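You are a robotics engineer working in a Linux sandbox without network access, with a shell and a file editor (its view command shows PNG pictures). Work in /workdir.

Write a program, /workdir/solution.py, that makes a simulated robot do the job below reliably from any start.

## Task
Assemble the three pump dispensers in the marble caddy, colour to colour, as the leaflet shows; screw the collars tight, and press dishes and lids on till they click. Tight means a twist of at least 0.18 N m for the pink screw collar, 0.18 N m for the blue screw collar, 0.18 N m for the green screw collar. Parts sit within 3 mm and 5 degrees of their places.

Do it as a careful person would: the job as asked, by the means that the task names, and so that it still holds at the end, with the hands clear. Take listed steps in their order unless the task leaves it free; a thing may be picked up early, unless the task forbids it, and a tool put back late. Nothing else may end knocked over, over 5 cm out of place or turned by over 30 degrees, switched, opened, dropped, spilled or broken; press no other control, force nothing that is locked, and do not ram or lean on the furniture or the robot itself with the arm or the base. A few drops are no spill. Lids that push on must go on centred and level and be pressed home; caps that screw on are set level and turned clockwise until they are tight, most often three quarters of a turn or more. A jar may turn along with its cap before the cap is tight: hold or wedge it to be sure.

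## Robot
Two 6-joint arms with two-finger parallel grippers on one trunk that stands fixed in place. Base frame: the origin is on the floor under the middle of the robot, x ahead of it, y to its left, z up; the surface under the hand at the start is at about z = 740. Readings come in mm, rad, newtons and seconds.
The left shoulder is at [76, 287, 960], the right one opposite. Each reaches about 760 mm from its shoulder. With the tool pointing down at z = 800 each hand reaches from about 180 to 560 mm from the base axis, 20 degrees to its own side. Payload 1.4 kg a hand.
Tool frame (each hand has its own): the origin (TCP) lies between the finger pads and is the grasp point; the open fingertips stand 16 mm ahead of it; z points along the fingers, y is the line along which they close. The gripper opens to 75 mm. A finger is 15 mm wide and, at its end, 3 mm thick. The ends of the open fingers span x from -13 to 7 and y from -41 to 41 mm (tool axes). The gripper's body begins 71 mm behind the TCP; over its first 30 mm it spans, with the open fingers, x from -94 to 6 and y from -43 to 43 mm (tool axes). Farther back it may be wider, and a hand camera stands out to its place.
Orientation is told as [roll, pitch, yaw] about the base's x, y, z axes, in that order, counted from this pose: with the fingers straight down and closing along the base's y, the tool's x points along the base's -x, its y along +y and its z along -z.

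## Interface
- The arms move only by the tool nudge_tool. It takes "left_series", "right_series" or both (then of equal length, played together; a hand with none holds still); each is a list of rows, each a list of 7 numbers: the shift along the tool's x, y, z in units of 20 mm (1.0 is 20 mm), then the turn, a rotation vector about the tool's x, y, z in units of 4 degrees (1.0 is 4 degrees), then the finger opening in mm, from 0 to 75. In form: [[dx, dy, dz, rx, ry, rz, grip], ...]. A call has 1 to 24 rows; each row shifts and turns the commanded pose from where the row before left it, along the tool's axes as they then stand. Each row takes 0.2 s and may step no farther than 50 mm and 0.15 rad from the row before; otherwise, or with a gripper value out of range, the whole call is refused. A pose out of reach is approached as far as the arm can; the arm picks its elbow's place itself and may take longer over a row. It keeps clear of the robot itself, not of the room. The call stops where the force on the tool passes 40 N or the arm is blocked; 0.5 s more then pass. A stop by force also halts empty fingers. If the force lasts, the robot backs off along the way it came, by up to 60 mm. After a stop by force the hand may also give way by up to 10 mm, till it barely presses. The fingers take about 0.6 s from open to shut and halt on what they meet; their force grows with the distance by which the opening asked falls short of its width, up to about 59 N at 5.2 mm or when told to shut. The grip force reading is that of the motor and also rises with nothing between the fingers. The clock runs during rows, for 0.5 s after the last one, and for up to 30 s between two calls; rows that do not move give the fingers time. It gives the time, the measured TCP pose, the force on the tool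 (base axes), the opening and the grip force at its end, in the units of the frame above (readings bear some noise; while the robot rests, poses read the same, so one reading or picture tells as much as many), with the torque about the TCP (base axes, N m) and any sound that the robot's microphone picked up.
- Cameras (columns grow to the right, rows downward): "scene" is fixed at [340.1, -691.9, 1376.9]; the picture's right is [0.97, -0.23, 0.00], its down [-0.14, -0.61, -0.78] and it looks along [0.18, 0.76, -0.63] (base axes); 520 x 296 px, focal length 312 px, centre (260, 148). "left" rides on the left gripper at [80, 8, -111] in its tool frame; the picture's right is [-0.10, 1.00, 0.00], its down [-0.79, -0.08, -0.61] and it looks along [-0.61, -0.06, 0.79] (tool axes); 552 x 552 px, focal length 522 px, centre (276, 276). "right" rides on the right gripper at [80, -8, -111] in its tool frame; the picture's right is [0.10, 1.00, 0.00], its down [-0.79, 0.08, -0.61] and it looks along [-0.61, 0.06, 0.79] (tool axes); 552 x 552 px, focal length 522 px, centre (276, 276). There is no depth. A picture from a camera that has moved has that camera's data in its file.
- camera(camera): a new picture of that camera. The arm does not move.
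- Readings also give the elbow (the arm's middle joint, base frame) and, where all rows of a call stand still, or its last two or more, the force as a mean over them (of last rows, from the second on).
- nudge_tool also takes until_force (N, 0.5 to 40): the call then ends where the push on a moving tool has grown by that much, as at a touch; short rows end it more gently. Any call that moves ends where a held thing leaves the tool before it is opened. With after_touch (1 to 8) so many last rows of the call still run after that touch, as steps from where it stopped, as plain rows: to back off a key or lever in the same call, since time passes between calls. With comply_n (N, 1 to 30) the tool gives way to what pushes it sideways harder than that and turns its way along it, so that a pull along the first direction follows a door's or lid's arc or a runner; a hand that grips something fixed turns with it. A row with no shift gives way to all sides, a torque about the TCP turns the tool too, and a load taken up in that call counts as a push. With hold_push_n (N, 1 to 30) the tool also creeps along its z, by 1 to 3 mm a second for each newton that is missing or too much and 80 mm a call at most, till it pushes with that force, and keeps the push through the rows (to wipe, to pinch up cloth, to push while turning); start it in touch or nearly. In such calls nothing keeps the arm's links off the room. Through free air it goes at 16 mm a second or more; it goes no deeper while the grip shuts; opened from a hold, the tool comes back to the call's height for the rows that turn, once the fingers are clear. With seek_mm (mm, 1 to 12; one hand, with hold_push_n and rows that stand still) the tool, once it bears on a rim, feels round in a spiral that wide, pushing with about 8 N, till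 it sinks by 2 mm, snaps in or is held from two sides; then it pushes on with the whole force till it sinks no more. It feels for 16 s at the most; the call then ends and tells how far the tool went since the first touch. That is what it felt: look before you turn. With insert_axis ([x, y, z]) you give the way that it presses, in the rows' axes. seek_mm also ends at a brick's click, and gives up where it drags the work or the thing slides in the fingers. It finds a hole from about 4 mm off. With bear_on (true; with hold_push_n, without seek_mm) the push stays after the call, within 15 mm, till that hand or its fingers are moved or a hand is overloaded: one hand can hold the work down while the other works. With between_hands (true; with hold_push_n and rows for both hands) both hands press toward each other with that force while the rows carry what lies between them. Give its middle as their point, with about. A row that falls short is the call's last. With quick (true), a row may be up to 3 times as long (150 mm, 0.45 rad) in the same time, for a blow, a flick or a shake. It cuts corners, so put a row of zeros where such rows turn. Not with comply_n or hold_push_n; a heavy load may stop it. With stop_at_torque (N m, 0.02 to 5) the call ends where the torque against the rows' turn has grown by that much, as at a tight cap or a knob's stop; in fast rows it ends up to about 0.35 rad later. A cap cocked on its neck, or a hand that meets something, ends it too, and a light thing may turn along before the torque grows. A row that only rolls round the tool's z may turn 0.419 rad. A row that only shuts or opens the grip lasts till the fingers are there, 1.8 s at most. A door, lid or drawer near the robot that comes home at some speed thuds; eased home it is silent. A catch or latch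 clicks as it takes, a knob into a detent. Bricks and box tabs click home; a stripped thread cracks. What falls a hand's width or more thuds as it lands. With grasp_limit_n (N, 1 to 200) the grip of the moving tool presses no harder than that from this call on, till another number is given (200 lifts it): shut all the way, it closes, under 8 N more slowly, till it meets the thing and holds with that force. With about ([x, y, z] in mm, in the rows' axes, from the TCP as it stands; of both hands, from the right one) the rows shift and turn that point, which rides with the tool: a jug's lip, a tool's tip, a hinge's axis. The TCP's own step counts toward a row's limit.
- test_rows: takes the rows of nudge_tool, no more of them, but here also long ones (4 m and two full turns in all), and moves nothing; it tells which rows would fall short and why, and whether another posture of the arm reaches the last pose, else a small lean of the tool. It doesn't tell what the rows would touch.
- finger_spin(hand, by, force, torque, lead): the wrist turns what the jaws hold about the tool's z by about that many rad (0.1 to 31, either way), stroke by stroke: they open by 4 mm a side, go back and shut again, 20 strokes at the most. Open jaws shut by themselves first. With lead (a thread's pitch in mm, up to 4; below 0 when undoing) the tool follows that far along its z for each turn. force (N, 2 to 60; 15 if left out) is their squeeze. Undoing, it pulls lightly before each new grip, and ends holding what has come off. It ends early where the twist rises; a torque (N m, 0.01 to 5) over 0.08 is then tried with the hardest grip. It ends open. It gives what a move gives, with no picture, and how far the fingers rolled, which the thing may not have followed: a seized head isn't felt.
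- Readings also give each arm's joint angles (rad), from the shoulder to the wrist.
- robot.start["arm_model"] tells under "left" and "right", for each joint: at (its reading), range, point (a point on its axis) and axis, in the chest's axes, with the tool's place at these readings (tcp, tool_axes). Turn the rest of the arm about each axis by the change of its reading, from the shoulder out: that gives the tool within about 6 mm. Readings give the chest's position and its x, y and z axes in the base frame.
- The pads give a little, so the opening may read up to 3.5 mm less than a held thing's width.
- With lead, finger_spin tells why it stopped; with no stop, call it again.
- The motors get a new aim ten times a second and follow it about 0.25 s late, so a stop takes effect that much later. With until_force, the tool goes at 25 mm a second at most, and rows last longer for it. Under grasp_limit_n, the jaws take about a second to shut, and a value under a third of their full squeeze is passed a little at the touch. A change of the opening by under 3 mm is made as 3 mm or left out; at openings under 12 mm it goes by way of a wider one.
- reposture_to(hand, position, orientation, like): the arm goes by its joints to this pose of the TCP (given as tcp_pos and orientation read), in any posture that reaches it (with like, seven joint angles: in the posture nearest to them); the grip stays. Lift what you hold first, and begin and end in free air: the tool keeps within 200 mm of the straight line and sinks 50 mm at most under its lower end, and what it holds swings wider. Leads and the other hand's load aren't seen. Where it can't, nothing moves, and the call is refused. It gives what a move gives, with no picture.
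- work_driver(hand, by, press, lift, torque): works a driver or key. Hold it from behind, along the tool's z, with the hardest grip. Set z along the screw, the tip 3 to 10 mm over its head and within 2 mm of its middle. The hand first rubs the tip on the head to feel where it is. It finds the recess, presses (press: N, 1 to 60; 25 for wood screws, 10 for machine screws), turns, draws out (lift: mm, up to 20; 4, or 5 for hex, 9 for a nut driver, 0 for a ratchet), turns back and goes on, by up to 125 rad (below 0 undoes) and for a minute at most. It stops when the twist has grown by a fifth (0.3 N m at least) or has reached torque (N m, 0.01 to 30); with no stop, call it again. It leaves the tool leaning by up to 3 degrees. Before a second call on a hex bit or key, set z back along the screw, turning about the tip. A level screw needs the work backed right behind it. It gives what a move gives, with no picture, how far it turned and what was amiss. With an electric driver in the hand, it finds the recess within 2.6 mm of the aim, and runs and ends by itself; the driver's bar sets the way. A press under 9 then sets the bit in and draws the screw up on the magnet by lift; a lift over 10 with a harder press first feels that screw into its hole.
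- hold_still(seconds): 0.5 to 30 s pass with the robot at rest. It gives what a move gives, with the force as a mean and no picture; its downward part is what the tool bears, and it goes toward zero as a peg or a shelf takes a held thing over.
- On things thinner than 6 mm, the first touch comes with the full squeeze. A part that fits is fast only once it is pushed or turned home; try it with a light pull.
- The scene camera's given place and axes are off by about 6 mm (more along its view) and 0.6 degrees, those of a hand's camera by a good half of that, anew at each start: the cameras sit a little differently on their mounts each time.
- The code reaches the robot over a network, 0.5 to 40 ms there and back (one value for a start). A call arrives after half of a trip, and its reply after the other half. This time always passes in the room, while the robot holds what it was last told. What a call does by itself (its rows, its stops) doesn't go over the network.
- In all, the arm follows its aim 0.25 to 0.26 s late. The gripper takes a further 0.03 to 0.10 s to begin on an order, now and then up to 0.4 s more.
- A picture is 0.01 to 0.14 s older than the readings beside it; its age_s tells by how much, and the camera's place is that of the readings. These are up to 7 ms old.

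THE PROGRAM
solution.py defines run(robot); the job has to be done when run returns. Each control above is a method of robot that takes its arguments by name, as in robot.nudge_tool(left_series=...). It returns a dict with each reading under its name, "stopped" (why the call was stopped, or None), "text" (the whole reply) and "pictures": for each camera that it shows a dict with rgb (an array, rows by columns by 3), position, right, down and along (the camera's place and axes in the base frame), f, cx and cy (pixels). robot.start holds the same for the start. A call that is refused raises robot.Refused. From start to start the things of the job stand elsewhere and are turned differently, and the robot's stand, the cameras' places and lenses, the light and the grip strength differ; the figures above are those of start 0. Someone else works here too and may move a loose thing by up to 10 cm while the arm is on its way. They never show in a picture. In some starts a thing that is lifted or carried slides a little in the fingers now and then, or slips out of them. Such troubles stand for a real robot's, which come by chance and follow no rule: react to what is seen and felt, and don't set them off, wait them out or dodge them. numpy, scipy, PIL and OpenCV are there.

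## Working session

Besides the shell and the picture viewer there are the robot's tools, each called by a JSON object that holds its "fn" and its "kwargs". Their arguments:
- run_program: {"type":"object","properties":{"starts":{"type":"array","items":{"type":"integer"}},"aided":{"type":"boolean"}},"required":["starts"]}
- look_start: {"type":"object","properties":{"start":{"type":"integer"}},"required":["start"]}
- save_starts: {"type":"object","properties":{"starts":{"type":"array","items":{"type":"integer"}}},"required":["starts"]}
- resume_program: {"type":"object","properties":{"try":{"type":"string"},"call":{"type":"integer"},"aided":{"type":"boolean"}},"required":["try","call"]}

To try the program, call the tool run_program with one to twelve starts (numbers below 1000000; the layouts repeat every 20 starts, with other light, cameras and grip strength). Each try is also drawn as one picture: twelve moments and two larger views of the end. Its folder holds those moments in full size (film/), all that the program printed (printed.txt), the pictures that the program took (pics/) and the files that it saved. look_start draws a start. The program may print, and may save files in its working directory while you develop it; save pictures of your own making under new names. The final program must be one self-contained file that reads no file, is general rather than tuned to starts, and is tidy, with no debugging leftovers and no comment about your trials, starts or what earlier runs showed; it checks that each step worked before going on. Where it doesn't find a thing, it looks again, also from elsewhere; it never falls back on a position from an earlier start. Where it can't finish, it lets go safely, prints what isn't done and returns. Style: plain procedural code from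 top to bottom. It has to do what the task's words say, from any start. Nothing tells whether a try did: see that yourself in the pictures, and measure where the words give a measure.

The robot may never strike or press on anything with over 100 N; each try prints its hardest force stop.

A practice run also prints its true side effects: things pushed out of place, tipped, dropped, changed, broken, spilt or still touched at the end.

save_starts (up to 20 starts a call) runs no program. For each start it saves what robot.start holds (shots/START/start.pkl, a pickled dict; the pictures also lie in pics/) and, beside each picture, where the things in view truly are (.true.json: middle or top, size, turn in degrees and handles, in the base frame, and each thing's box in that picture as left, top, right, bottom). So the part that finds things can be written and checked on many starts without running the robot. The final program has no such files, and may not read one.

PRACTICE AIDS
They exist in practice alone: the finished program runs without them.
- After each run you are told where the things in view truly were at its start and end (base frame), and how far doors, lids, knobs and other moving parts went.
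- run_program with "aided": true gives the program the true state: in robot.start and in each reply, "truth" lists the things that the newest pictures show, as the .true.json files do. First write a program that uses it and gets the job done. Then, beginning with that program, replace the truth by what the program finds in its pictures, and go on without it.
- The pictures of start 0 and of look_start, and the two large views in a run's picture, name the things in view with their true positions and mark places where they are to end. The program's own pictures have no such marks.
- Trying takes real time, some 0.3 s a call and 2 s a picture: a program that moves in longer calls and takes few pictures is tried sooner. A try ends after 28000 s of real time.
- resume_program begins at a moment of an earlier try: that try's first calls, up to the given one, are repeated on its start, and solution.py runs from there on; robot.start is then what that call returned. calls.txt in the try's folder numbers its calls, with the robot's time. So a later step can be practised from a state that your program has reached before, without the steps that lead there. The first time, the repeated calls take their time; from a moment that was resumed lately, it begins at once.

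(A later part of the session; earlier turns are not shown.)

```bash
cd /workdir; cat dev/p2.py
```

```text
# ---------------------------------------------------------------- arms
# The readings come from the motors.  An arm's errors (joint offsets, sag under gravity,
# and small misplacements of its base and its tool) turn them into the true tool pose.

JOINTS = [0, 1, 3, 4, 5, 6]         # the readings also list a joint that the arm doesn't have
DOWN = np.diag([-1.0, 1.0, -1.0])
LINK_WEIGHTS = np.array([0, 13.7, 9.8, 4.4, 3.4, 5.9]) / 1000
ERROR_DOUBT = np.r_[[0.03] * 6, [1e-6, 0.002, 0.002, 0.006, 0.008, 0.002], [2.0] * 3, [0.008] * 3, [0.7] * 3, [0.004] * 3]
JOINT_PLAY = 0.0015
STIFFNESS = np.array([80, 80, 80, 10, 10, 10]) * 1000.0     # N mm / rad
PINCH = np.array([0.0, 0.0, 10.0])  # where the fingers hold a part, in the tool frame


def nearest_rotation(columns):
    return Rotation.from_matrix(np.transpose(columns)).as_matrix()


def picture_pose(picture):
    return frame(picture["position"], nearest_rotation([picture[axis] for axis in ("right", "down", "along")]))


def read_pose(reply, side):
    return frame(reply[side + "_tcp_pos"], Rotation.from_euler("xyz", reply[side + "_orientation"]).as_matrix() @ DOWN)


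def make_arm(robot, side):
    start = robot.start
    model = {key: np.array(value) for key, value in start["arm_model"][side].items()}
    chest = frame(start["chest position"], nearest_rotation(start["chest axes"]))
    mount = inv(read_pose(start, side)) @ picture_pose(start["pictures"][side])
    arm = Record(robot=robot, side=side, sign=1 if side == "left" else -1, rest=model["at"][JOINTS],
                 limits=model["range"][JOINTS] + (0.03, -0.03), pivots=carry(chest, model["point"][JOINTS]),
                 axes=unit(model["axis"][JOINTS]) @ chest[:3, :3].T, given_mount=mount, mount=mount,
                 rest_tool=chest @ frame(model["tcp"], nearest_rotation(model["tool_axes"])),
                 errors=np.zeros(24), white=np.ones(3), grip=75.0, held=None, heard="")
    note_reply(arm, start)
    arm.aim, arm.lag = arm.q, np.zeros(6)
    return arm


def forward(arm, q):
    """The tool pose at these joint angles, its rate of change per joint, and the joints' places."""
    pose, axes, pivots = np.eye(4), np.empty((6, 3)), np.empty((6, 3))
    for k in range(6):
        axes[k], pivots[k] = pose[:3, :3] @ arm.axes[k], carry(pose, arm.pivots[k])
        turn = rot(arm.axes[k] * (q[k] - arm.rest[k]))
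        pose = pose @ frame(arm.pivots[k] - turn @ arm.pivots[k], turn)
    pose = pose @ arm.rest_tool
    return pose, np.c_[np.cross(axes, pose[:3, 3] - pivots), axes].T, pivots


def gravity_torques(arm, q):
    pose, rates, pivots = forward(arm, q)
    middles = np.vstack([(pivots[:3] + pivots[1:4]) / 2, pivots[4:], carry(pose, (-44, 0, -100))])
    return np.array([LINK_WEIGHTS[k:] @ np.cross(UP, middles[k:] - pivots[k]) @ rates[3:, k] for k in range(6)])


def true_chain(arm, q):
    """The true tool pose at these joint readings, and its rate of change per joint."""
    offsets, sag, base, tool = arm.errors.reshape(4, 6)
    pose, rates, _ = forward(arm, q + offsets + sag * gravity_torques(arm, q))
    foot = frame(arm.pivots[0])
    return bump(foot, base) @ inv(foot) @ pose @ bump(np.eye(4), tool), rates


def tool_pose(arm):
    return true_chain(arm, arm.q)[0]


def solve_joints(arm, goal, q, chain=forward):
    """The joint angles near q at which the chain reaches the goal, or None."""
    scale = np.array([1, 1, 1, 200, 200, 200])
    for _ in range(25):
        pose, rates = chain(arm, q)[:2]
        miss, rates = gap(goal, pose) * scale, rates * scale[:, None]
        if np.linalg.norm(miss) < 0.02:
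            return q
        change = np.linalg.solve(rates.T @ rates + 4 * np.eye(6), rates.T @ miss)
        q = np.clip(q + change * min(1, 0.4 / np.abs(change).max()), *arm.limits.T)
    return None


def note_pose(arm, pose):
    q = solve_joints(arm, pose, arm.q)
    if q is not None:
        arm.q = q


def note_reply(arm, reply):
    arm.reply, arm.q = reply, np.array(reply[arm.side + "_joint angles"])[JOINTS]
    arm.opening, arm.heard = reply[arm.side + "_opening"], arm.heard + str(reply.get("heard") or "")
    note_pose(arm, read_pose(reply, arm.side))


def view_from(arm, tool):
    """The camera's view at a tool pose, in which the fingers hide what is behind them."""
    lens = arm.robot.start["pictures"][arm.side]
    return Record(pose=tool @ arm.mount, f=lens["f"], centre=np.array([lens["cx"], lens["cy"]]) - 0.5,
                  screens=[(finger_shape(arm.opening), tool, 0.7)])


def look(arm):
    picture = arm.robot.camera(camera=arm.side)["pictures"][arm.side]
    note_pose(arm, picture_pose(picture) @ inv(arm.given_mount))
    return develop(view_from(arm, tool_pose(arm)), picture["rgb"] / arm.white)


def leeway(arm, q):
    """How far the joints are from their ends, from a stretched elbow, and from folding the hand onto the body."""
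    folded = min(2.9 - 0.55 * q[3], 2.6) - 2.5 * max(q[0] - 0.9, 0)
    return min((q - arm.limits[:, 0]).min(), (arm.limits[:, 1] - q).min(), q[2] - 0.5, folded - q[2])


def posture(arm, tool):
    """The joint readings for a tool pose that the arm reaches with ease, or None."""
    if np.linalg.norm(tool[:3, 3] - arm.pivots[1]) > 760:
        return None
    seed = np.array([-arm.sign * bearing(arm, tool[:3, 3]), 0.6, 1.4, 0.5, 1.57, 0])
    q = solve_joints(arm, tool, seed)
    q = None if q is None else solve_joints(arm, tool, q, true_chain)
    return q if q is not None and leeway(arm, q) > 0.02 else None


def joint_path(arm, q, goals, step=30.0):
    """Joint readings along straight lines from q through the goals, or None where the arm can't follow."""
    path, here = [q], true_chain(arm, q)[0]
    for goal in goals:
        way = gap(goal, here)
        count = int(max(np.linalg.norm(way[:3]) / step, np.linalg.norm(way[3:]) / 0.12)) + 1
        for k in range(count):
            path.append(solve_joints(arm, bump(here, way * (k + 1) / count), path[-1], true_chain))
            if path[-1] is None:
                return None
        here = goal
    return path[1:]


def yielding(arm, q):
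    """How far each joint's aim has to lead it for the fingers to press straight down with one newton."""
    tool, rates, _ = forward(arm, q)
    return rates.T @ np.r_[-UP, np.cross(tool[:3, :3] @ PINCH, -UP)] / STIFFNESS


def send(arm, rows, **options):
    """Run rows on the arm; why they ended early, or None."""
    try:
        note_reply(arm, arm.robot.nudge_tool(**{arm.side + "_series": rows}, **options))
    except arm.robot.Refused as refusal:
        return str(refusal)
    return arm.reply["stopped"] or ("out of reach" if "out of reach" in arm.reply["text"] else None)


def follow(arm, path, push=0.0, **options):
    """Lead the joints along a path, pressing down with push (N, or one value for each step); the reason for a stop."""
    pushes = np.broadcast_to(push, len(path))
    aims = [arm.aim] + [q + arm.lag + force * yielding(arm, q) for q, force in zip(path, pushes)]
    rows = []
    for a, b in zip(aims, aims[1:]):
        way = gap(forward(arm, b)[0], forward(arm, a)[0])
        count = int(max(np.linalg.norm(way[:3]) / 45, np.linalg.norm(way[3:]) / 0.14, np.abs(b - a)[:4].max() / 0.12)) + 1
        poses = [forward(arm, q)[0] for q in np.linspace(a, b, count + 1)]
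        steps = [inv(start) @ end for start, end in zip(poses, poses[1:])]
        rows += [[*(s[:3, 3] / 20).tolist(), *(rotvec(s[:3, :3]) / (4 * DEG)).tolist(), float(arm.grip)] for s in steps]
    for k in range(0, len(rows), 24):
        stop = send(arm, rows[k:k + 24], **options)
        if stop:
            arm.aim = arm.q
            return stop
    arm.aim = aims[-1]
    return None


def checked(arm, path):
    """The path with a pause at its end."""
    if path is None:
        raise Trouble(f"the {arm.side} hand can't reach that far")
    return path + path[-1:]


def glide(arm, path):
    """Lead the joints through free air, and learn how far they trail their aims."""
    stop = follow(arm, checked(arm, path))
    if stop or distance(true_chain(arm, path[-1])[0], tool_pose(arm)) > 25:
        raise Trouble(f"the {arm.side} hand did not get through ({stop or 'held back'})")
    arm.lag = arm.aim - arm.q


def move(arm, *goals, step=30.0):
    glide(arm, joint_path(arm, arm.q, goals, step))


def hand_axes(tilt, yaw, roll=0.0):
    """Tool axes with the fingers pitched forward by tilt from straight down, heading along yaw."""
    return rot(UP * yaw) @ rot((0, -tilt, 0)) @ rot((roll, 0, 0)) @ DOWN


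def bearing(arm, point):
    return np.arctan2(*(np.asarray(point)[:2] - arm.pivots[0, :2])[::-1])


def viewpoint(arm, point, away, tilt, swing, roll=0.0):
    """The tool pose that shows the point in the clear part of the picture; swing counts from the arm's bearing."""
    axes = hand_axes(tilt, bearing(arm, point) + swing, roll)
    return frame(point - axes @ (away * np.array([-0.42, 0, 0.907]) + arm.given_mount[:3, 3]), axes)


# ---------------------------------------------------------------- calibration

def lever(point, pivot, axes=np.eye(3)):
    """How a shift and turn about the pivot, along the given axes, move a frame at the point."""
    return np.block([[axes, np.cross(axes.T, point - pivot).T], [np.zeros((3, 3)), axes]])


def fit_mount(arm, view, mounts):
    """Place the camera on the hand by the outline of the fingers."""
    given = view.pose @ inv(arm.given_mount)
    bare, fingers = Record(**{**vars(view), "screens": []}), finger_shape(arm.opening)
    spread = (4, 4, 4, 0.005, 0.005, 0.005)
    fit = refine(bare, fingers, view.pose @ inv(arm.mount), given, spread)
    if fit.quality < 0.85:
        fit = locate(bare, fingers, given, spread, tries=6)
    if fit.quality > 0.85:
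        mounts.append(gap(inv(fit.pose) @ view.pose, arm.given_mount))
        arm.mount = bump(arm.given_mount, np.median(mounts, axis=0))
        view.screens = [(fingers, view.pose @ inv(arm.mount), 0.7)]


def fit_errors(arm, sightings):
    """Fit the arm's errors to sightings of the caddy; its pose, and how badly each sighting agrees."""
    arm.errors = np.zeros(24)
    first = true_chain(arm, sightings[0].q)[0] @ arm.mount @ sightings[0].seen
    caddy = upright(first[0, 3], first[1, 3], TABLE_Z, yaw_of(first))
    slides = np.eye(6)[:, [0, 1, 5]]
    stiffness = np.diag(np.r_[ERROR_DOUBT ** -2, 0, 0, 0])
    for _ in range(4):
        normal, pull, misfits = stiffness.copy(), stiffness @ np.r_[arm.errors, 0, 0, 0], []
        for sighting in sightings:
            tool, rates = true_chain(arm, sighting.q)
            seen = tool @ arm.mount @ sighting.seen
            joints = lever(seen[:3, 3], tool[:3, 3]) @ rates
            slopes = np.c_[joints, joints * gravity_torques(arm, sighting.q), lever(seen[:3, 3], arm.pivots[0]),
                           lever(seen[:3, 3], tool[:3, 3], tool[:3, :3]), -slides]
            trust = np.linalg.inv(sighting.doubt + JOINT_PLAY ** 2 * joints @ joints.T + np.diag([0.05] * 3 + [1e-6] * 3))
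            miss = gap(seen, caddy)
            normal, pull = normal + slopes.T @ trust @ slopes, pull + slopes.T @ trust @ miss
            misfits.append(np.sqrt(miss @ trust @ miss / 6))
        change = -np.linalg.solve(normal, pull)
        arm.errors, caddy = arm.errors + change[:24], bump(caddy, slides @ change[24:])
    return caddy, np.array(misfits)


def fit_white(arm, view, caddy):
    """Take the marble of the caddy as the camera's white."""
    points = carry(caddy, [(x, y, 26) for x in (-102, -34, 34, 102) for y in (-20, 0, 20)])
    at = pixels(view, points)
    at = at[in_picture(view, at) & ~screened(view, points, ())]
    if len(at) > 4:
        colour = np.median([lookup(view.image[..., k], at) for k in range(3)], axis=1)
        arm.white = arm.white * colour / colour[1]
```

```bash
cd /workdir; cat dev/p3.py
```

```text
# ---------------------------------------------------------------- things
# A part is loose, held, or seated on its base, and fast once it is clicked or screwed home.
# Once it is fitted for good, its shape becomes part of its bottle's and it has no pose of its own.

KINDS = ("bottle", "core", "collar", "dish", "lid")


def make_thing(kind, colour, tint):
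    return Record(kind=kind, colour=colour, name=f"{colour} {kind}".strip(), shape=SHAPES[kind], tint=tint, pose=None,
                  side="left" if kind in KINDS[:2] else "right", seated=False, fast=False, fitted=False, failures=0)


def make_things():
    things = {(kind, colour): make_thing(kind, colour, TINTS["steel" if kind == "dish" else colour])
              for kind in KINDS for colour in COLOURS}
    things["caddy"] = make_thing("caddy", "", np.repeat([TINTS[colour] for colour in COLOURS], 3))
    things["rail"] = make_thing("rail", "", None)
    return things


def others(things, *spared):
    return [other for other in things.values() if other.pose is not None and not any(other is thing for thing in spared)]


def base_of(things, thing):
    return things["caddy"] if thing.kind == "bottle" else things["bottle", thing.colour]


def home_of(thing):
    """Where the part belongs, in its base's frame."""
    x, y = (WELLS[COLOURS.index(thing.colour)], WELL_Y) if thing.kind == "bottle" else (0, 0)
    return np.array([x, y, PARTS[thing.kind].home])


def seat_of(things, thing):
    return base_of(things, thing).pose @ frame(home_of(thing))


def offset_of(things, thing):
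    """How far the part is beside its seat, how far above it, and how much it leans on it."""
    pose = inv(seat_of(things, thing)) @ thing.pose
    return np.linalg.norm(pose[:2, 3]), pose[2, 3], lean_of(pose)


def fitted_bottles(things):
    return [things["bottle", colour] for colour in COLOURS if things["bottle", colour].fitted]


def stand_of(things):
    """The caddy and the bottles that are fitted in it, as one thing."""
    stand = Record(**vars(things["caddy"]))
    for bottle in fitted_bottles(things):
        stand.shape = joined(stand.shape, bottle.shape, home_of(bottle))
    return stand


def place_stand(things, pose):
    things["caddy"].pose = pose
    for bottle in fitted_bottles(things):
        bottle.pose = seat_of(things, bottle)


# ---------------------------------------------------------------- routes

def hand_points(opening):
    """Points on the fingers, the gripper's body and the camera, in the tool frame, each with a radius."""
    finger = np.array([(0, 1.5, 13, 3), (-15, 1.5, 2, 2), (3, 4, -10, 4), (-30, 2, -14, 2), (-3, 9, -37, 9), (-55, 4, -45, 5)])
    fingers = [finger * (1, side, 1, 1) + (0, side * opening / 2, 0, 0) for side in (-1, 1)]
    body = [(x, y, -91, 20) for x in (-14, -44, -74) for y in (-40, 0, 40)]
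    return np.vstack([*fingers, body, [(45, 0, -120, 12), (83, 0, -115, 30)]])


def safe_height(things, held):
    """The level that clears all that stands on the table."""
    return 15 + max([BOARD_Z + 92] + [other.pose[2, 3] + other.shape.height for other in others(things, held)])


def cleared(arm, things, tool):
    """The tool pose, raised until the hand and what it holds pass over everything."""
    hand = hand_points(arm.opening)
    lowest = (carry(tool, hand[:, :3])[:, 2] - hand[:, 3]).min()
    if arm.held is not None:
        rims = [circle(arm.held.shape.radius, z, 2) for z in (0, arm.held.shape.height)]
        lowest = min(lowest, carry(tool @ arm.hold, rims)[..., 2].min())
    return raised(tool, max(0, safe_height(things, arm.held) - lowest))


def route(arm, things, goal):
    """Joint readings for the way straight up, over everything and straight down to the goal, or None."""
    top, here = posture(arm, cleared(arm, things, goal)), tool_pose(arm)
    clear = cleared(arm, things, here)
    up = joint_path(arm, arm.q, [clear]) if distance(clear, here) > 3 else [arm.q]
    if top is None or up is None or posture(arm, goal) is None:
        return None
    over = [solve_joints(arm, cleared(arm, things, true_chain(arm, q)[0]), q, true_chain)
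            for q in np.linspace(up[-1], top, int(np.abs(top - up[-1]).max() / 0.08) + 2)]
    down = joint_path(arm, top, [goal], 20.0)
    return None if down is None or any(q is None for q in over) else up + over + [top] + down


def travel(arm, things, goal):
    glide(arm, route(arm, things, goal))


def rise(arm, things):
    move(arm, cleared(arm, things, tool_pose(arm)), step=10)


def park(arm, things):
    """Take the hand to its own side, out of the way."""
    rest = frame((300, arm.sign * 330, 985), hand_axes(15 * DEG, 0))
    if distance(rest, tool_pose(arm)) > 40:
        travel(arm, things, rest)


# ---------------------------------------------------------------- finding things

LEVELS = {"caddy": (TABLE_Z,), "core": (BOARD_Z + 2,)}
HEADINGS = {"caddy": np.arange(-130, -49, 4) * DEG, "bottle": np.arange(0, 90, 15) * DEG}
SEARCH = ((0, 0, 0), (-20, 110, -10), (0, 60, 30), (0, -40, -30), (60, 30, -10), (-60, 30, 10),
          (0, -130, 0), (-90, -80, -15), (90, -80, 15))             # ahead, outward, degrees of swing


def screens_of(obstacles):
    return [(other.shape, other.pose, 0.3) for other in obstacles]


def sight(view, obstacles, thing, shift, lean):
    """Update the thing's pose if the view shows it where it is expected, give or take shift and lean."""
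    spread = (shift, shift, shift, lean, lean, 0.001 if thing.shape.round else 0.01 * (1 + shift))
    fit = locate(view, thing.shape, thing.pose, spread, screens_of(obstacles))
    if fit.quality < 0.6 or fit.support < 20:
        return False
    thing.pose = fit.pose
    return True


def has_tint(view, things, thing):
    return tint_share(view, thing.shape, thing.pose, thing.tint, screens_of(others(things, thing))) >= 0.5


def sight_base(view, things, thing, lean=0.02):
    """Update the poses of the caddy and its bottles, and last that of the part's own base, if the view shows them."""
    stand, base = stand_of(things), base_of(things, thing)
    stand.pose, obstacles = standing(stand.pose), others(things, things["caddy"], *fitted_bottles(things))
    if not (sight(view, obstacles, stand, 2, 0.008) or sight(view, obstacles, stand, 6, 0.015)):
        return False
    place_stand(things, stand.pose)
    if base.kind == "bottle":
        sight(view, others(things, base), base, 0.7, lean)
    return True


def sight_seated(view, things, thing, height):
    """Update the part's pose if the view shows it on its base, about that high over its seat."""
    guess = Record(**{**vars(thing), "pose": raised(seat_of(things, thing), max(height, 0))})
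    if not (sight(view, others(things, thing), guess, 1.5, 0.02) or sight(view, others(things, thing), guess, 4, 0.08)):
        return False
    thing.pose, part = guess.pose, PARTS[thing.kind]
    aside, height, lean = offset_of(things, thing)
    thing.seated = thing.fast or aside < 4 and height < part.rests - part.home + 3 and lean < 7 * DEG
    return True


def spot(view, obstacles, thing, middle, reach, doubt=2.0):
    """The best fit of a loose thing that stands within reach of middle, or None."""
    shape, screens, best = thing.shape, screens_of(obstacles), None
    if thing.kind == "core":        # its rail hides its lower end
        shape = Record(**{**vars(shape), "edges": shape.edges[shape.edges[:, 2] > SHAPES["rail"].height]})
    spread = (3 + doubt, 3 + doubt, doubt, 0.004 * doubt, 0.004 * doubt, 0.001 if shape.round else 0.1)
    for level in LEVELS.get(thing.kind, (BOARD_Z, TABLE_Z)):
        for guess in scan(view, shape, thing.tint, (*middle[:2], level), reach, HEADINGS.get(thing.kind, (0.0,)), 6):
            if all(distance(guess, other.pose) > 25 for other in obstacles if other.kind == thing.kind):
                fit = locate(view, shape, guess, spread, screens, tries=1 + int(doubt) // 2)
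                if fit.quality > 0.65 and fit.support > 18 and tint_share(view, shape, fit.pose, thing.tint, screens) > 0.6:
                    fit.merit = fit.quality * fit.support ** 0.2 + 0.01 * level
                    best = fit if best is None or fit.merit > best.merit else best
    return best


def views_around(arm, things, middle):
    """Views of the table about a point, from one side after another."""
    for ahead, outward, swing in SEARCH + RANDOM.normal(size=(len(SEARCH), 3)) * 4:
        point = np.array([middle[0] + ahead, middle[1] + arm.sign * outward, BOARD_Z + 20])
        goals = (viewpoint(arm, point, 340, tilt * DEG, swing * DEG) for tilt in (12, 22, 32, 42))
        path = next(filter(None, (route(arm, things, goal) for goal in goals)), None)
        if path:
            glide(arm, path)
            yield look(arm), point


def calibrate(arm, things):
    """Look at the caddy from many sides until the last sightings agree on the arm's errors."""
    note_reply(arm, arm.robot.hold_still(seconds=1.0))
    picture = arm.robot.camera(camera=arm.side)["pictures"][arm.side]
    arm.given_mount = arm.mount = inv(read_pose(arm.reply, arm.side)) @ picture_pose(picture)
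    caddy, mounts, sightings = things["caddy"], [], []
    known = caddy.pose
    stances = [(300, 15, 10, 0), (235, 30, -25, 6), (220, 35, -50, -6), (230, 18, -35, -8), (220, 35, 10, 0),
               (230, 28, 45, 8), (240, 15, 25, -5), (215, 40, 30, -6)]
    for k in range(40):
        away, *angles = stances[k % len(stances) if sightings else 0] * np.array([1, DEG, DEG * arm.sign, DEG])
        middle = np.array([480.0, 0, TABLE_Z]) if caddy.pose is None else caddy.pose[:3, 3]
        if not sightings:
            middle = middle + (*SEARCH[k % len(SEARCH)][:2], 0)
        goals = (viewpoint(arm, middle + 20 * UP, away, angles[0] + more * DEG, *angles[1:]) for more in (0, 10, 20))
        path = next(filter(None, (route(arm, things, raised(goal, max(0, 840 - goal[2, 3]))) for goal in goals)), None)
        if path is None:
            continue
        glide(arm, path)
        view = look(arm)
        fit_mount(arm, view, mounts)
        doubt = 8.0 if len(sightings) < 3 else 3.0
        fit = None if caddy.pose is None else locate(view, caddy.shape, caddy.pose, doubt * np.repeat([1.2, 0.004], 3), tries=5)
        if fit is None or fit.quality < 0.75:
            fit = spot(view, [], caddy, middle, 160, doubt)
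        if fit is None:
            continue
        fit_white(arm, view, fit.pose)
        sightings.append(Record(q=arm.q, seen=inv(view.pose) @ fit.pose, doubt=fit.doubt))
        caddy.pose, misfits = fit_errors(arm, sightings)
        while misfits.max() > 2.5:
            del sightings[0]
            caddy.pose, misfits = fit_errors(arm, sightings)
        if len(sightings) >= 8 and mounts:
            if known is not None and distance(known, caddy.pose) < 30:      # let both arms agree on its place
                arm.errors[12:15] += known[:3, 3] - caddy.pose[:3, 3]
                caddy.pose = frame(known[:3, 3], caddy.pose[:3, :3])
            return
    raise Trouble(f"the {arm.side} camera could not be calibrated on the caddy")


def survey(arm, things, middle, wanted):
    """Look for loose parts about a point."""
    for thing in wanted:
        thing.pose = None
    for view, point in views_around(arm, things, middle):
        for thing in wanted:
            fit = spot(view, others(things), thing, point, 200) if thing.pose is None else None
            thing.pose = fit.pose if fit else thing.pose
        if all(thing.pose is not None for thing in wanted):
            break
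    cores = np.array([thing.pose[:2, 3] for thing in others(things) if thing.kind == "core"])
    if things["rail"].pose is None and len(cores) == 3:
        along = np.linalg.svd(cores - cores.mean(0))[2][0]
        things["rail"].pose = upright(*cores.mean(0), BOARD_Z, np.arctan2(along[1], along[0]))


def find_caddy(arm, things):
    """Find the caddy afresh, with what stands in it; the view that shows it."""
    stand = stand_of(things)
    for view, point in views_around(arm, things, stand.pose[:3, 3]):
        held = [] if arm.held is None else [Record(**{**vars(arm.held), "pose": tool_pose(arm) @ arm.hold})]
        fit = spot(view, held, stand, point, 160, 3.0)
        if fit:
            for thing in others(things):
                thing.pose = fit.pose @ inv(stand.pose) @ thing.pose if thing.seated else thing.pose
            place_stand(things, fit.pose)
            return view
    raise Trouble("the caddy can't be found")


def find_part(arm, things, thing):
    """Find a part that is not in the hand: on its base if it was last seen there, or else loose."""
    middle = (440, arm.sign * 270) if thing.pose is None else thing.pose[:2, 3]
    if thing.pose is not None and offset_of(things, thing)[0] < 30:
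        part, height = PARTS[thing.kind], offset_of(things, thing)[1]
        view = find_caddy(arm, things)
        if any(sight_seated(view, things, thing, level) for level in (height, part.rests - part.home, part.meets - part.home)):
            return
    thing.seated = thing.fast = False
    survey(arm, things, middle, [thing])
```

```bash
cd /workdir; cat dev/p4.py dev/p5.py
```

```text
# ---------------------------------------------------------------- planning

def grasp_pose(thing, pose, tilt, yaw):
    axes = hand_axes(tilt, yaw)
    return frame(carry(pose, PARTS[thing.kind].grip * UP) - axes @ PINCH, axes)


def placing_tool(arm, place, yaw):
    """The tool pose, heading about along yaw, that puts the held part at a place."""
    turn = yaw - yaw_of(place @ inv(arm.hold))
    turn = turn if arm.held.shape.round else np.round(turn / (np.pi / 2)) * np.pi / 2
    return place @ upright(0, 0, 0, turn) @ inv(arm.hold)


def room_of(obstacles, points):
    """How far, at least, each point is from the obstacles."""
    least = np.full(len(points), 99.0)
    for other in obstacles:
        local = carry(inv(other.pose), points)
        for planes in other.shape.solids:
            least = np.minimum(least, (local @ planes[:, :3].T + planes[:, 3]).max(1))
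    return least


def stance_cost(arm, things, thing, pose, tools):
    """How cramped and stretched the arm is holding the part at pose, and how much of the part its camera misses."""
    obstacles, hand = others(things, thing, base_of(things, thing)), hand_points(PARTS[thing.kind].width + 12)
    axis = carry(pose, np.linspace(0.3, 1, 5)[:, None] * thing.shape.height * UP)
    screens, cost = [(other.shape, other.pose, 8.0) for other in obstacles], 0.0
    for tool in tools:
        points = carry(tool, hand[:, :3])
        room = (np.minimum(room_of(obstacles, points), points[:, 2] - min(pose[2, 3], BOARD_Z) + 3) - hand[:, 3]).min()
        if room < 3:
            return np.inf
        cost = max(cost, 20 / min(room, 15) + 4 * screened(Record(pose=tool @ arm.mount, screens=[]), axis, screens).mean())
    spare = 1.0
    for tool in [raised(tools[0], max(safe_height(things, thing) - pose[2, 3], 45) + 5)] + tools:
        q = posture(arm, tool)
        if q is None or leeway(arm, q) < 0.07:
            return np.inf
        spare = min(spare, leeway(arm, q))
    return cost + 0.4 / spare + RANDOM.uniform(0, 0.7 * thing.failures)


def headings(arm, thing, pose):
    """The tool yaws at which the part at pose can be held."""
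    middle = bearing(arm, pose[:3, 3])
    if thing.shape.round:
        return middle + np.arange(-90, 91, 15) * DEG
    nearest = middle + (yaw_of(pose) - middle + np.pi / 4) % (np.pi / 2) - np.pi / 4
    return nearest + np.array([-90, 0, 90]) * DEG


def stances(arm, things, thing, pose, tilt, swing=0.0):
    """The cost and the yaw of each way to hold the part at pose with this tilt and to swing about that yaw."""
    options = []
    for yaw in headings(arm, thing, pose):
        tools = [grasp_pose(thing, pose, tilt, yaw + turn) for turn in ((0, -swing, swing) if swing else (0,))]
        options.append((stance_cost(arm, things, thing, pose, tools) + abs(yaw - bearing(arm, pose[:3, 3])), yaw))
    return [option for option in options if option[0] < np.inf]


def turning_cost(thing, turn):
    """Bottles are to keep their fronts toward the robot."""
    return 0 if thing.shape.round else 3 * abs(turn)


def plan_grasp(arm, things, thing, start, end, swing=0.0):
    """The best tilt and yaws for taking the part from start to end, or with no start for working on it at end; or None."""
    best = None
    for tilt in np.arange(15, 66, 5) * DEG:
        if best is not None and best.cost < 4 * tilt + (2 if start is None else 4):
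            break
        placings = stances(arm, things, thing, end, tilt, swing)
        pickings = [(0, 0)] if start is None or not placings else stances(arm, things, thing, start, tilt)
        for place_cost, place_yaw in placings:
            for pick_cost, pick_yaw in pickings:
                cost = 4 * tilt + pick_cost + place_cost + turning_cost(thing, place_yaw - pick_yaw)
                if best is None or cost < best.cost:
                    best = Record(side=arm.side, cost=cost, tilt=tilt, swing=swing, pick_yaw=pick_yaw, place_yaw=place_yaw)
    return best


def best_plan(arms, things, thing, start, end, swing=0.0):
    """The best grasp of either arm, the one that last dealt with the part being preferred; or None."""
    plans = filter(None, (plan_grasp(arm, things, thing, start, end, swing) for arm in arms.values()))
    return min(plans, key=lambda plan: plan.cost + 6 * (plan.side != thing.side), default=None)


def plan_relay(arms, things, thing):
    """A free place on the table from which the part can be fitted, and a plan for taking it there."""
    for x in (370, 330, 290):
        for y in (0, 45, -45, 90, -90):
            place = upright(x, y, TABLE_Z)
            if room_of(others(things, thing), carry(place, [15 * UP]))[0] > thing.shape.radius + 20:
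                plan = best_plan(arms, things, thing, thing.pose, place)
                if plan and best_plan(arms, things, thing, place, seat_of(things, thing)):
                    return place, plan
    raise Trouble(f"there is no way to take the {thing.name} to its place")


def placing_yaw(arm, things, place):
    """The best yaw for putting the part, as it is held now, at a place; or None."""
    thing = arm.held
    cost, yaw = min((stance_cost(arm, things, thing, place, [placing_tool(arm, place, yaw)])
                     + abs(yaw - bearing(arm, place[:3, 3])) + turning_cost(thing, yaw - thing.origin_yaw), yaw)
                    for yaw in headings(arm, thing, place))
    return yaw if cost < np.inf else None


def vantage(arm, things, tool):
    """A pose at a safe height near the tool pose from which the camera sees the base past the held part."""
    base, tool, options = base_of(things, arm.held), cleared(arm, things, tool), []
    screens = screens_of(others(things, base, arm.held))
    for back in range(0, 201, 40):
        for side in range(-80, 81, 40):
            pose = frame(rot(UP * yaw_of(tool)) @ (-back, side, 0)) @ tool
            seen = outline(view_from(arm, pose), base.shape, base.pose, screens + [(arm.held.shape, pose @ arm.hold, 3)])
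            options.append((min(seen[3].sum(), 140) - 0.2 * np.hypot(back, side), pose))
    poses = [pose for _, pose in sorted(options, key=lambda option: -option[0])]
    return next((pose for pose in poses if route(arm, things, pose)), tool)


# ---------------------------------------------------------------- handling

GRIP_FORCE = 40
TWIST = 0.25                        # N m at which a collar counts as tight


def set_grip(arm, opening):
    arm.grip = float(opening)
    if send(arm, [[0, 0, 0, 0, 0, 0, arm.grip]] * 3, grasp_limit_n=GRIP_FORCE):
        arm.aim = arm.q


def grip(arm, thing):
    arm.heard = ""
    set_grip(arm, 0)
    if not -5 < arm.opening - PARTS[thing.kind].width < 3:
        set_grip(arm, PARTS[thing.kind].width + 16)
        raise Trouble(f"the fingers missed the {thing.name}")
    arm.held, arm.hold = thing, inv(tool_pose(arm)) @ thing.pose


def let_go(arm):
    set_grip(arm, PARTS[arm.held.kind].width + 13)
    arm.held = None


def holds(arm):
    return arm.held is not None and arm.opening > 3


def check_hold(arm, view, things):
    """See how the held part sits in the fingers now."""
    thing, tool, obstacles = arm.held, tool_pose(arm), others(things, arm.held)
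    thing.pose = tool @ arm.hold
    if not holds(arm) or not (sight(view, obstacles, thing, 2, 0.03) or sight(view, obstacles, thing, 6, 0.15)):
        raise Trouble(f"the {thing.name} is not in the fingers as it should be")
    arm.hold = inv(tool) @ thing.pose


def pick(arm, things, thing, plan):
    """Close in on a loose part, looking again at every step, then grip and lift it."""
    arm.grip = min(PARTS[thing.kind].width + 22, 75)
    travel(arm, things, raised(grasp_pose(thing, thing.pose, plan.tilt, plan.pick_yaw), 50))
    for height, lift in ((20, 0), (0, 0), (0, 12), (0, 12), (0, 12)):
        view, thing.pose = look(arm), standing(thing.pose)
        if not (sight(view, others(things, thing), thing, 6 if height else 2, 0.01) and has_tint(view, things, thing)):
            raise Trouble(f"the {thing.name} is not where it was")
        yaw = min(headings(arm, thing, thing.pose), key=lambda heading: abs(heading - plan.pick_yaw))
        goal = grasp_pose(thing, thing.pose, plan.tilt, yaw)
        if distance(goal, tool_pose(arm)) < 2.2:
            break
        move(arm, *[raised(goal, level) for level in (lift, height) if level >= height], step=5)
    if offset_of(things, thing)[0] > 30:
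        thing.origin, thing.origin_yaw = standing(thing.pose), yaw
    grip(arm, thing)
    check_hold(arm, look(arm), things)
    move(arm, raised(tool_pose(arm), 45), step=6)
    check_hold(arm, look(arm), things)


def descend(arm, goal, push):
    """Lower the tool to the goal and press there for a moment."""
    path = checked(arm, joint_path(arm, arm.q, [goal], 3.5))
    ramp = list(np.linspace(0, push, int(push // 2.5) + 2)[1:]) if push else []
    pushes = [0] * (len(path) - 1) + ramp + ramp[::-1] + [0, 0]
    follow(arm, path + path[-1:] * (len(pushes) - len(path)), pushes)


def put_down(arm, things, place, yaw):
    """Set the held part down at a free place and draw the hand away."""
    goal = placing_tool(arm, place, yaw)
    travel(arm, things, raised(goal, 60))
    for _ in range(6):
        move(arm, raised(goal, 60), raised(goal, 42), step=5)
        descend(arm, goal, 3)
        if distance(goal, tool_pose(arm)) < 10:
            break
    arm.held.pose = standing(tool_pose(arm) @ arm.hold)
    let_go(arm)
    rise(arm, things)


def put_back(arm, things):
    put_down(arm, things, arm.held.origin, arm.held.origin_yaw)


def measure(arm, things, lean=0.02):
    """Look at the held part and its base; how far the part is from its seat."""
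    view, thing = look(arm), arm.held
    check_hold(arm, view, things)
    if not sight_base(view, things, thing, lean):
        raise Trouble(f"the caddy can't be seen under the {thing.name}")
    return offset_of(things, thing)


def bring(arm, things):
    """Carry the held part over its base, which is first looked at from a safe height; the yaw for setting it on."""
    thing, base, part = arm.held, base_of(things, arm.held), PARTS[arm.held.kind]
    for _ in range(3):
        yaw = placing_yaw(arm, things, seat_of(things, thing))
        if yaw is None:
            put_back(arm, things)
            raise Trouble(f"the {thing.name} needs another grasp")
        travel(arm, things, vantage(arm, things, placing_tool(arm, seat_of(things, thing), yaw)))
        view, expected = look(arm), base.pose
        check_hold(arm, view, things)
        if sight_base(view, things, thing) and has_tint(view, things, base):
            travel(arm, things, raised(placing_tool(arm, seat_of(things, thing), yaw), part.meets - part.home + 26))
            return yaw
        base.pose = expected
        find_caddy(arm, things)
    raise Trouble(f"the {base.name} can't be made out")


def lower(arm, things, yaw, height, push=0.0, shift=(0, 0)):
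    """Lower the held part to a height over its seat, shifted sideways."""
    descend(arm, frame((*shift, height)) @ placing_tool(arm, seat_of(things, arm.held), yaw), push)


def work_in(arm, things, yaw):
    """Lower the lined-up part to rest, sliding it toward the middle where it catches on an edge; whether it got there."""
    thing, part = arm.held, PARTS[arm.held.kind]
    over, rest = part.meets - part.home, part.rests - part.home
    if over - rest > 25:
        lower(arm, things, yaw, over - 12)
        if measure(arm, things)[1] > over - 4:
            return False
    level, push, shift = rest, 3, -0.8 * np.array([np.cos(yaw), np.sin(yaw)])      # a touch drives the hand forward
    for _ in range(4):
        lower(arm, things, yaw, level, push, shift)
        aside, height, _ = measure(arm, things)
        if height < rest + 1.8:
            return True
        if aside > 1.0:
            level, push, shift = max(height - 2, rest), 3, (seat_of(things, thing) - thing.pose)[:2, 3] * min(1.5, 3 / aside)
        else:
            level, push, shift = rest, 6, (0, 0)
    return False


def set_on(arm, things, yaw):
    """Bring the held part to rest on its base.  The joints stick, so it is lined up by repeating the same descent."""
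    thing, part = arm.held, PARTS[arm.held.kind]
    slack = part.slack
    for _ in range(12):
        tool = raised(placing_tool(arm, seat_of(things, thing), yaw), part.meets - part.home)
        move(arm, raised(tool, 26), raised(tool, 7), step=4)
        if measure(arm, things, 0.005)[0] > slack:
            slack += 0.2
        elif work_in(arm, things, yaw):
            thing.seated = True
            return
    raise Trouble(f"the {thing.name} does not go on")


def click_home(arm, things, yaw):
    """Press the held dish or lid ever harder until it clicks."""
    for extra in (0, 4, 8):
        if "snap" not in arm.heard:
            lower(arm, things, yaw, 0, PARTS[arm.held.kind].push + extra)
    arm.held.fast = "snap" in arm.heard


def inspect(arm, things, thing):
    """Look at a part that stands free on its base; its height over its seat."""
    view, height = look(arm), offset_of(things, thing)[1]
    if not (sight_base(view, things, thing) and sight_seated(view, things, thing, height)):
        raise Trouble(f"the {thing.name} can't be seen on the {base_of(things, thing).name}")
    return offset_of(things, thing)[1]


def leave(arm, things, thing):
    """Let go of a seated part, see how it sits, and draw the hand up."""
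    if arm.held is not None:
        let_go(arm)
    move(arm, raised(tool_pose(arm), 22), step=6)
    height = inspect(arm, things, thing)
    if thing.kind in ("bottle", "core"):
        thing.fast = thing.seated and height < 2
    rise(arm, things)


def gripping_pose(things, thing, tilt, yaw):
    """The tool pose for gripping a seated part, which may stand higher than home."""
    return grasp_pose(thing, raised(seat_of(things, thing), offset_of(things, thing)[1]), tilt, yaw)


def reach_for(arm, things, thing, tilt, yaw):
    """Bring the open fingers down round a seated part."""
    arm.grip = PARTS[thing.kind].width + 13
    travel(arm, things, raised(gripping_pose(things, thing, tilt, yaw), 45))
    for height in (18, 0):
        inspect(arm, things, thing)
        move(arm, raised(gripping_pose(things, thing, tilt, yaw), height), step=5)


def stroke(arm, things, collar, tilt, yaws, push, twist):
    """Grip the collar at the first yaw and turn it through the others; whether it resisted with the twist."""
    move(arm, gripping_pose(things, collar, tilt, yaws[0]))
    inspect(arm, things, collar)
    if distance(gripping_pose(things, collar, tilt, yaws[0]), tool_pose(arm)) > 3:
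        move(arm, gripping_pose(things, collar, tilt, yaws[0]), step=4)
    grip(arm, collar)
    path = checked(arm, joint_path(arm, arm.q, [gripping_pose(things, collar, tilt, yaw) for yaw in yaws[1:]]))
    stop = follow(arm, path + path[-1:], [push] * (len(path) - 1) + [0, 0], stop_at_torque=twist)
    if stop:
        follow(arm, [arm.q] * 2)
    let_go(arm)
    return "torque" in str(stop)


def screw(arm, things, collar, plan):
    """Turn the collar clockwise till it resists the twist again and again down on the bottle; undo it if it jams higher up."""
    yaws = plan.place_yaw + np.linspace(plan.swing, -plan.swing, round(2 * plan.swing / (3.4 * DEG)) + 1)
    turned = resisted = 0
    while not collar.fast and resisted < 4 and turned * 2 * plan.swing < 1400 * DEG:
        if stroke(arm, things, collar, plan.tilt, yaws, PARTS["collar"].push, TWIST):
            resisted += 1
        else:
            turned, resisted = turned + 1, 0
        collar.fast = resisted >= 2 and offset_of(things, collar)[1] < 0.6 * resisted
    jammed = resisted == 4 and not collar.fast
    for _ in range(turned + 3 if jammed else 0):
        stroke(arm, things, collar, plan.tilt, yaws[::-1], 0, 2 * TWIST)
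    move(arm, gripping_pose(things, collar, plan.tilt, plan.place_yaw))
    leave(arm, things, collar)
    collar.seated = collar.seated and not jammed
```

```bash
cd /workdir; cat dev/p6.py dev/harness.py dev/build.sh dev/res.sh dev/off.py dev/ov.py
```

```text
# ---------------------------------------------------------------- the job

def arm_for(arms, things, thing, plan):
    """The arm that carries out the plan, with the other one out of its way."""
    thing.side = plan.side
    park(arms["left" if plan.side == "right" else "right"], things)
    return arms[plan.side]


def fetch(arms, things, thing):
    """Pick the part up with a grasp that also serves at its seat.  Where there is none, it is moved on the table first."""
    plan = best_plan(arms, things, thing, thing.pose, seat_of(things, thing))
    if plan is None and thing.kind != "core":
        place, plan = plan_relay(arms, things, thing)
        arm = arm_for(arms, things, thing, plan)
        pick(arm, things, thing, plan)
        put_down(arm, things, place, plan.place_yaw)
        plan = best_plan(arms, things, thing, thing.pose, seat_of(things, thing))
    if plan is None:
        raise Trouble(f"there is no way to hold the {thing.name}")
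    pick(arm_for(arms, things, thing, plan), things, thing, plan)


def seat(arms, things, thing):
    """Take the part from where it is and set it on its base; a dish or a lid is pressed on."""
    if arms[thing.side].held is None:
        fetch(arms, things, thing)
    arm = arms[thing.side]
    yaw = bring(arm, things)
    set_on(arm, things, yaw)
    if thing.kind in ("dish", "lid"):
        click_home(arm, things, yaw)
    leave(arm, things, thing)


def fasten(arms, things, thing):
    """Screw down or press home a part that rests on its base."""
    swings = (30 * DEG, 15 * DEG) if thing.kind == "collar" else (0.0,)
    plan = next(filter(None, (best_plan(arms, things, thing, None, seat_of(things, thing), swing) for swing in swings)), None)
    if plan is None:
        raise Trouble(f"the {thing.name} is out of reach")
    arm = arm_for(arms, things, thing, plan)
    reach_for(arm, things, thing, plan.tilt, plan.place_yaw)
    if thing.kind == "collar":
        screw(arm, things, thing, plan)
        return
    grip(arm, thing)
    measure(arm, things)
    if thing.kind in ("dish", "lid"):
        click_home(arm, things, plan.place_yaw)
    else:
        lower(arm, things, plan.place_yaw, 0, PARTS[thing.kind].push)
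    leave(arm, things, thing)


def recover(arm, things, thing):
    """After a failed attempt: draw back, and find the part again unless it is still in the hand."""
    if arm.held is not None:
        thing.pose = tool_pose(arm) @ arm.hold
        if thing.seated or not holds(arm):
            let_go(arm)
    rise(arm, things)
    if arm.held is None:
        find_part(arm, things, thing)


def withdraw(arm, things):
    """Set down what the hand still holds, and park it."""
    try:
        if arm.held is not None and (arm.held.seated or not holds(arm)):
            let_go(arm)
        if arm.held is not None:
            put_back(arm, things)
        park(arm, things)
    except Trouble as trouble:
        print(trouble)


def fit(arms, things, thing):
    """Fit one part, starting over where a step fails."""
    while thing.failures < 6:
        try:
            if thing.failures or thing.pose is None:
                recover(arms[thing.side], things, thing)
            if thing.pose is None:
                raise Trouble(f"the {thing.name} can't be found")
            if not thing.seated:
                seat(arms, things, thing)
            if thing.seated and not thing.fast:
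                fasten(arms, things, thing)
            if not thing.fast:
                raise Trouble(f"the {thing.name} is not home")
        except Trouble as trouble:
            print(trouble)
            thing.failures += 1
            continue
        thing.fitted = True
        if thing.kind != "bottle":
            bottle = base_of(things, thing)
            bottle.shape, thing.pose = joined(bottle.shape, thing.shape, home_of(thing)), None
        return
    withdraw(arms[thing.side], things)


def prepare(arms, things):
    """Calibrate each arm and find the parts on its side."""
    for arm in arms.values():
        park(arm, things)
    for arm in arms.values():
        calibrate(arm, things)
        parts = [thing for thing in things.values() if thing.kind in KINDS and thing.side == arm.side]
        survey(arm, things, (440, arm.sign * 270), parts)
        park(arm, things)


def run(robot):
    arms, things = {side: make_arm(robot, side) for side in ("right", "left")}, make_things()
    try:
        prepare(arms, things)
        for before, kind in zip((None,) + KINDS, KINDS):
            for colour in COLOURS[::-1] if kind in KINDS[:2] else COLOURS:      # the far well first
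                if before is None or things[before, colour].fitted:
                    fit(arms, things, things[kind, colour])
    except Trouble as trouble:
        print(trouble)
    for arm in arms.values():
        withdraw(arm, things)
    missing = [thing.name for thing in things.values() if thing.kind in KINDS and not thing.fitted]
    print("Not fitted: " + ", ".join(missing) if missing else "All three dispensers are assembled.")


# ---------------------------------------------------------------- dev harness
import pickle, time, sys, traceback, builtins
np.set_printoptions(precision=2, suppress=True, linewidth=170)
LOG, FITS, TRUTH = [], [], {}
DEV = Record(view=None, rgb=None, marks=[], n=0, arms=None, things=None, depth=0, file=open('trace.txt', 'w'), quiet=False)
def fmt(d):
    return "[" + " ".join(f"{v:.1f}" for v in d[:3]) + " | " + " ".join(f"{v / DEG:.1f}" for v in d[3:]) + "]"
def trace(*a):
    builtins.print(*a, file=DEV.file, flush=True)
def print(*a):
    builtins.print(*a); trace('>>>', *a)
class Spy:
    def __init__(s, robot):
        s.robot, s.start, s.Refused, s.n = robot, robot.start, robot.Refused, 0
    def __getattr__(s, name):
        def call(**kw):
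            rep = getattr(s.robot, name)(**kw)
            s.n += 1; rep['n'] = s.n
            for t in rep.get('truth') or []:
                TRUTH[t['name']] = t
            if rep.get('stopped') or rep.get('heard'):
                trace(f"  !{s.n}", rep.get('stopped'), rep.get('heard'))
            lean_rep = dict(rep)
            if rep.get('pictures'):
                lean_rep['pictures'] = {k: {**p, 'rgb': None} for k, p in rep['pictures'].items()}
                DEV.rgb_new = list(rep['pictures'].values())[0]['rgb']
                cv2.imwrite(f"raw{s.n:04d}.png", DEV.rgb_new[:, :, ::-1], [cv2.IMWRITE_PNG_COMPRESSION, 1])
            LOG.append((name, kw, lean_rep))
            return rep
        return call
_locate, _look, _sight, _measure, _inspect, _fit, _spot, _best_plan, _grip, _calibrate, _run, _follow = locate, look, sight, measure, inspect, fit, spot, best_plan, grip, calibrate, run, follow
def flush():
    if DEV.view is not None and DEV.marks:
        im = cv2.resize(DEV.rgb, None, fx=2, fy=2, interpolation=cv2.INTER_CUBIC)
        for at, col in DEV.marks:
            for p in at:
                cv2.circle(im, tuple(np.round(((p + 0.5) * 2 - 0.5) * 8).astype(int)), 7, col, -1, cv2.LINE_AA, 3)
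        cv2.imwrite(f"ov{DEV.n:04d}.jpg", im[:830][::-1, ::-1, ::-1], [cv2.IMWRITE_JPEG_QUALITY, 80])
    DEV.marks = []
def look(arm):
    flush()
    v = _look(arm)
    DEV.view, DEV.rgb, DEV.n = v, DEV.rgb_new, arm.robot.n
    trace(f" #{DEV.n} t={arm.reply['clock']:.0f} tool {tool_pose(arm)[:3, 3]} open {arm.opening}")
    return v
def locate(view, shape, prior, spread, screens=(), tries=3):
    f = DEV.last = _locate(view, shape, prior, spread, screens, tries)
    DEV.marks.append((outline(view, shape, f.pose, screens)[1], (255, 255, 0) if f.quality > 0.6 else (255, 0, 0)))
    FITS.append((DEV.n, shape, view.pose, prior, spread, list(view.screens) + list(screens), f.pose, f.quality))
    return f
def sight(view, obstacles, thing, shift, lean):
    prior = thing.pose; ok = _sight(view, obstacles, thing, shift, lean); f = DEV.last
    share = tint_share(view, thing.shape, f.pose, thing.tint, screens_of(obstacles))
    trace("    ", thing.name, 'ok' if ok else 'FAIL', f"q {f.quality:.2f} n {f.support:.0f} tint {share:.2f}", fmt(gap(f.pose, prior)))
    return ok
def spot(view, obstacles, thing, middle, reach, doubt=2.0):
    t = time.process_time(); f = _spot(view, obstacles, thing, middle, reach, doubt)
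    trace("     spot", thing.name, f and (round(float(f.quality), 2), round(f.support), f.pose[:3, 3].round().tolist(), round(yaw_of(f.pose) / DEG)), f"{time.process_time() - t:.1f}s")
    return f
def truth(thing):
    for name, t in TRUTH.items():
        if thing.kind in name and (thing.kind == 'dish' or thing.colour in name) and 'board' not in name:
            return t['centre'], t['yaw'], t['tilt']
def off(things, thing):
    seat = seat_of(things, thing)
    return fmt(np.r_[thing.pose[:3, 3] - seat[:3, 3], np.cross(seat[:3, 2], thing.pose[:3, 2])[:2], 0 if thing.shape.round else (yaw_of(thing.pose) - yaw_of(seat) + np.pi / 4) % (np.pi / 2) - np.pi / 4])
def measure(arm, things, lean=0.02):
    r = _measure(arm, things, lean); trace('  OFF', off(things, arm.held), 'truth', truth(arm.held), truth(base_of(things, arm.held))); return r
def inspect(arm, things, thing):
    r = _inspect(arm, things, thing); trace('  INSPECT', off(things, thing), 'truth', truth(thing), truth(base_of(things, thing))); return r
def best_plan(arms, things, thing, start, end, swing=0.0):
    t = time.process_time(); p = _best_plan(arms, things, thing, start, end, swing)
    trace('PLAN', thing.name, p and {k: v if k == 'side' else round(float(v) / (1 if k == 'cost' else DEG), 1) for k, v in vars(p).items()}, f"{time.process_time() - t:.1f}s"); return p
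def grip(arm, thing):
    before = inv(tool_pose(arm)) @ thing.pose
    try: _grip(arm, thing)
    finally: trace('  grip', arm.opening, arm.reply[arm.side + '_grip_force'], 'part in tool', carry(before, PARTS[thing.kind].grip * UP) - PINCH)
def follow(arm, path, push=0.0, **options):
    r = _follow(arm, path, push, **options)
    if np.max(push) > 0:
        trace(f'  push {np.max(push)} rows {len(path)} F', arm.reply[arm.side + '_wrist_force'], 'T', arm.reply[arm.side + '_ft_torque'], f"yaw {yaw_of(tool_pose(arm)) / DEG:.0f}")
    return r
def calibrate(arm, things):
    _calibrate(arm, things); trace('CALIBRATED', arm.side, fmt(gap(arm.mount, arm.given_mount)), arm.errors[:6] / DEG, arm.errors[12:15], arm.white, things['caddy'].pose[:3, 3], yaw_of(things['caddy'].pose) / DEG, truth(things['caddy']))
def fit(arms, things, thing):
    if thing.fitted: return
    checkpoint(thing.kind + '_' + thing.colour, arms, things)
    return _fit(arms, things, thing)
def checkpoint(name, arms, things):
    n = arms['left'].robot.n
    pickle.dump(({s: {k: v for k, v in vars(a).items() if k != 'robot'} for s, a in arms.items()}, things, n), open(name + '.ck', 'wb')); trace('CHECKPOINT', name, n)
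RESUME = None
def run(robot):
    global prepare
    robot = Spy(robot)
    if RESUME:
        A, T, robot.n = pickle.load(open('/workdir/runs/' + RESUME + '.ck', 'rb'))
        robot.start = {**robot.start, **pickle.load(open('/workdir/runs/' + RESUME.split('/')[0] + '/start.pkl', 'rb'))}
        def prepare(arms, things):
            things.update(T)
            for s in arms: vars(arms[s]).update(A[s])
    pickle.dump(dict(robot.start), open('start.pkl', 'wb'))
    pickle.dump({s: {k: robot.start['pictures'][s][k] for k in ('f', 'cx', 'cy')} for s in ('left', 'right')}, open('lens.pkl', 'wb'))
    try:
        _run(robot)
    except Exception:
        print(traceback.format_exc()[-900:])
    finally:
        flush(); pickle.dump(LOG, open('log.pkl', 'wb')); pickle.dump(FITS, open('fits.pkl', 'wb'))
        print('cpu', round(time.process_time()), 'calls', robot.n)
#!/bin/bash
cd /workdir/dev; cat p[0-9].py "$@" > ../solution.py
#!/bin/bash
# usage: res.sh RUN NAME  -> builds a dev solution that resumes at that checkpoint; prints the call number
cd /workdir; dev/build.sh harness.py; R=$1; echo "RESUME = '$R/$2'" >> solution.py; echo $R; grep "CHECKPOINT $2" runs/$R/trace.txt
"""offline helpers: load program modules and logged runs"""
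import pickle, glob, numpy as np, cv2, types, sys
def prog():
    m = types.ModuleType('prog'); sys.modules['prog'] = m
    exec(compile(''.join(open(f).read() for f in sorted(glob.glob('/workdir/dev/p[0-9].py'))), 'prog', 'exec'), m.__dict__)
    return m
def raw(run, n): return cv2.imread(f'/workdir/runs/{run}/raw{n:04d}.png')[:, :, ::-1].copy()
def load(run, name): return pickle.load(open(f'/workdir/runs/{run}/{name}', 'rb'))
def fmt(d): return "[" + " ".join(f"{v:.1f}" for v in d[:3]) + " | " + " ".join(f"{np.degrees(v):.1f}" for v in d[3:]) + "]"
np.set_printoptions(precision=2, suppress=True, linewidth=170)
import sys,glob; from mont import mont; from PIL import Image; import numpy as np
run=sorted(glob.glob('/workdir/runs/'+sys.argv[1]+'*'))[0]; ns=sys.argv[2].split(',')
def get(n):
    if n[0]=='r':
        return np.array(Image.fromarray(np.array(Image.open(f'{run}/raw{int(n[1:]):04d}.png'))[:415][::-1,::-1]).resize((1104,830),Image.BICUBIC))
    return np.array(Image.open(f'{run}/ov{int(n):04d}.jpg'))
mont([get(n) for n in ns],cols=min(len(ns),2 if len(ns)<=4 else 3),rot=False,size=int(sys.argv[3]) if len(sys.argv)>3 else (640 if len(ns)<=4 else 480))
```

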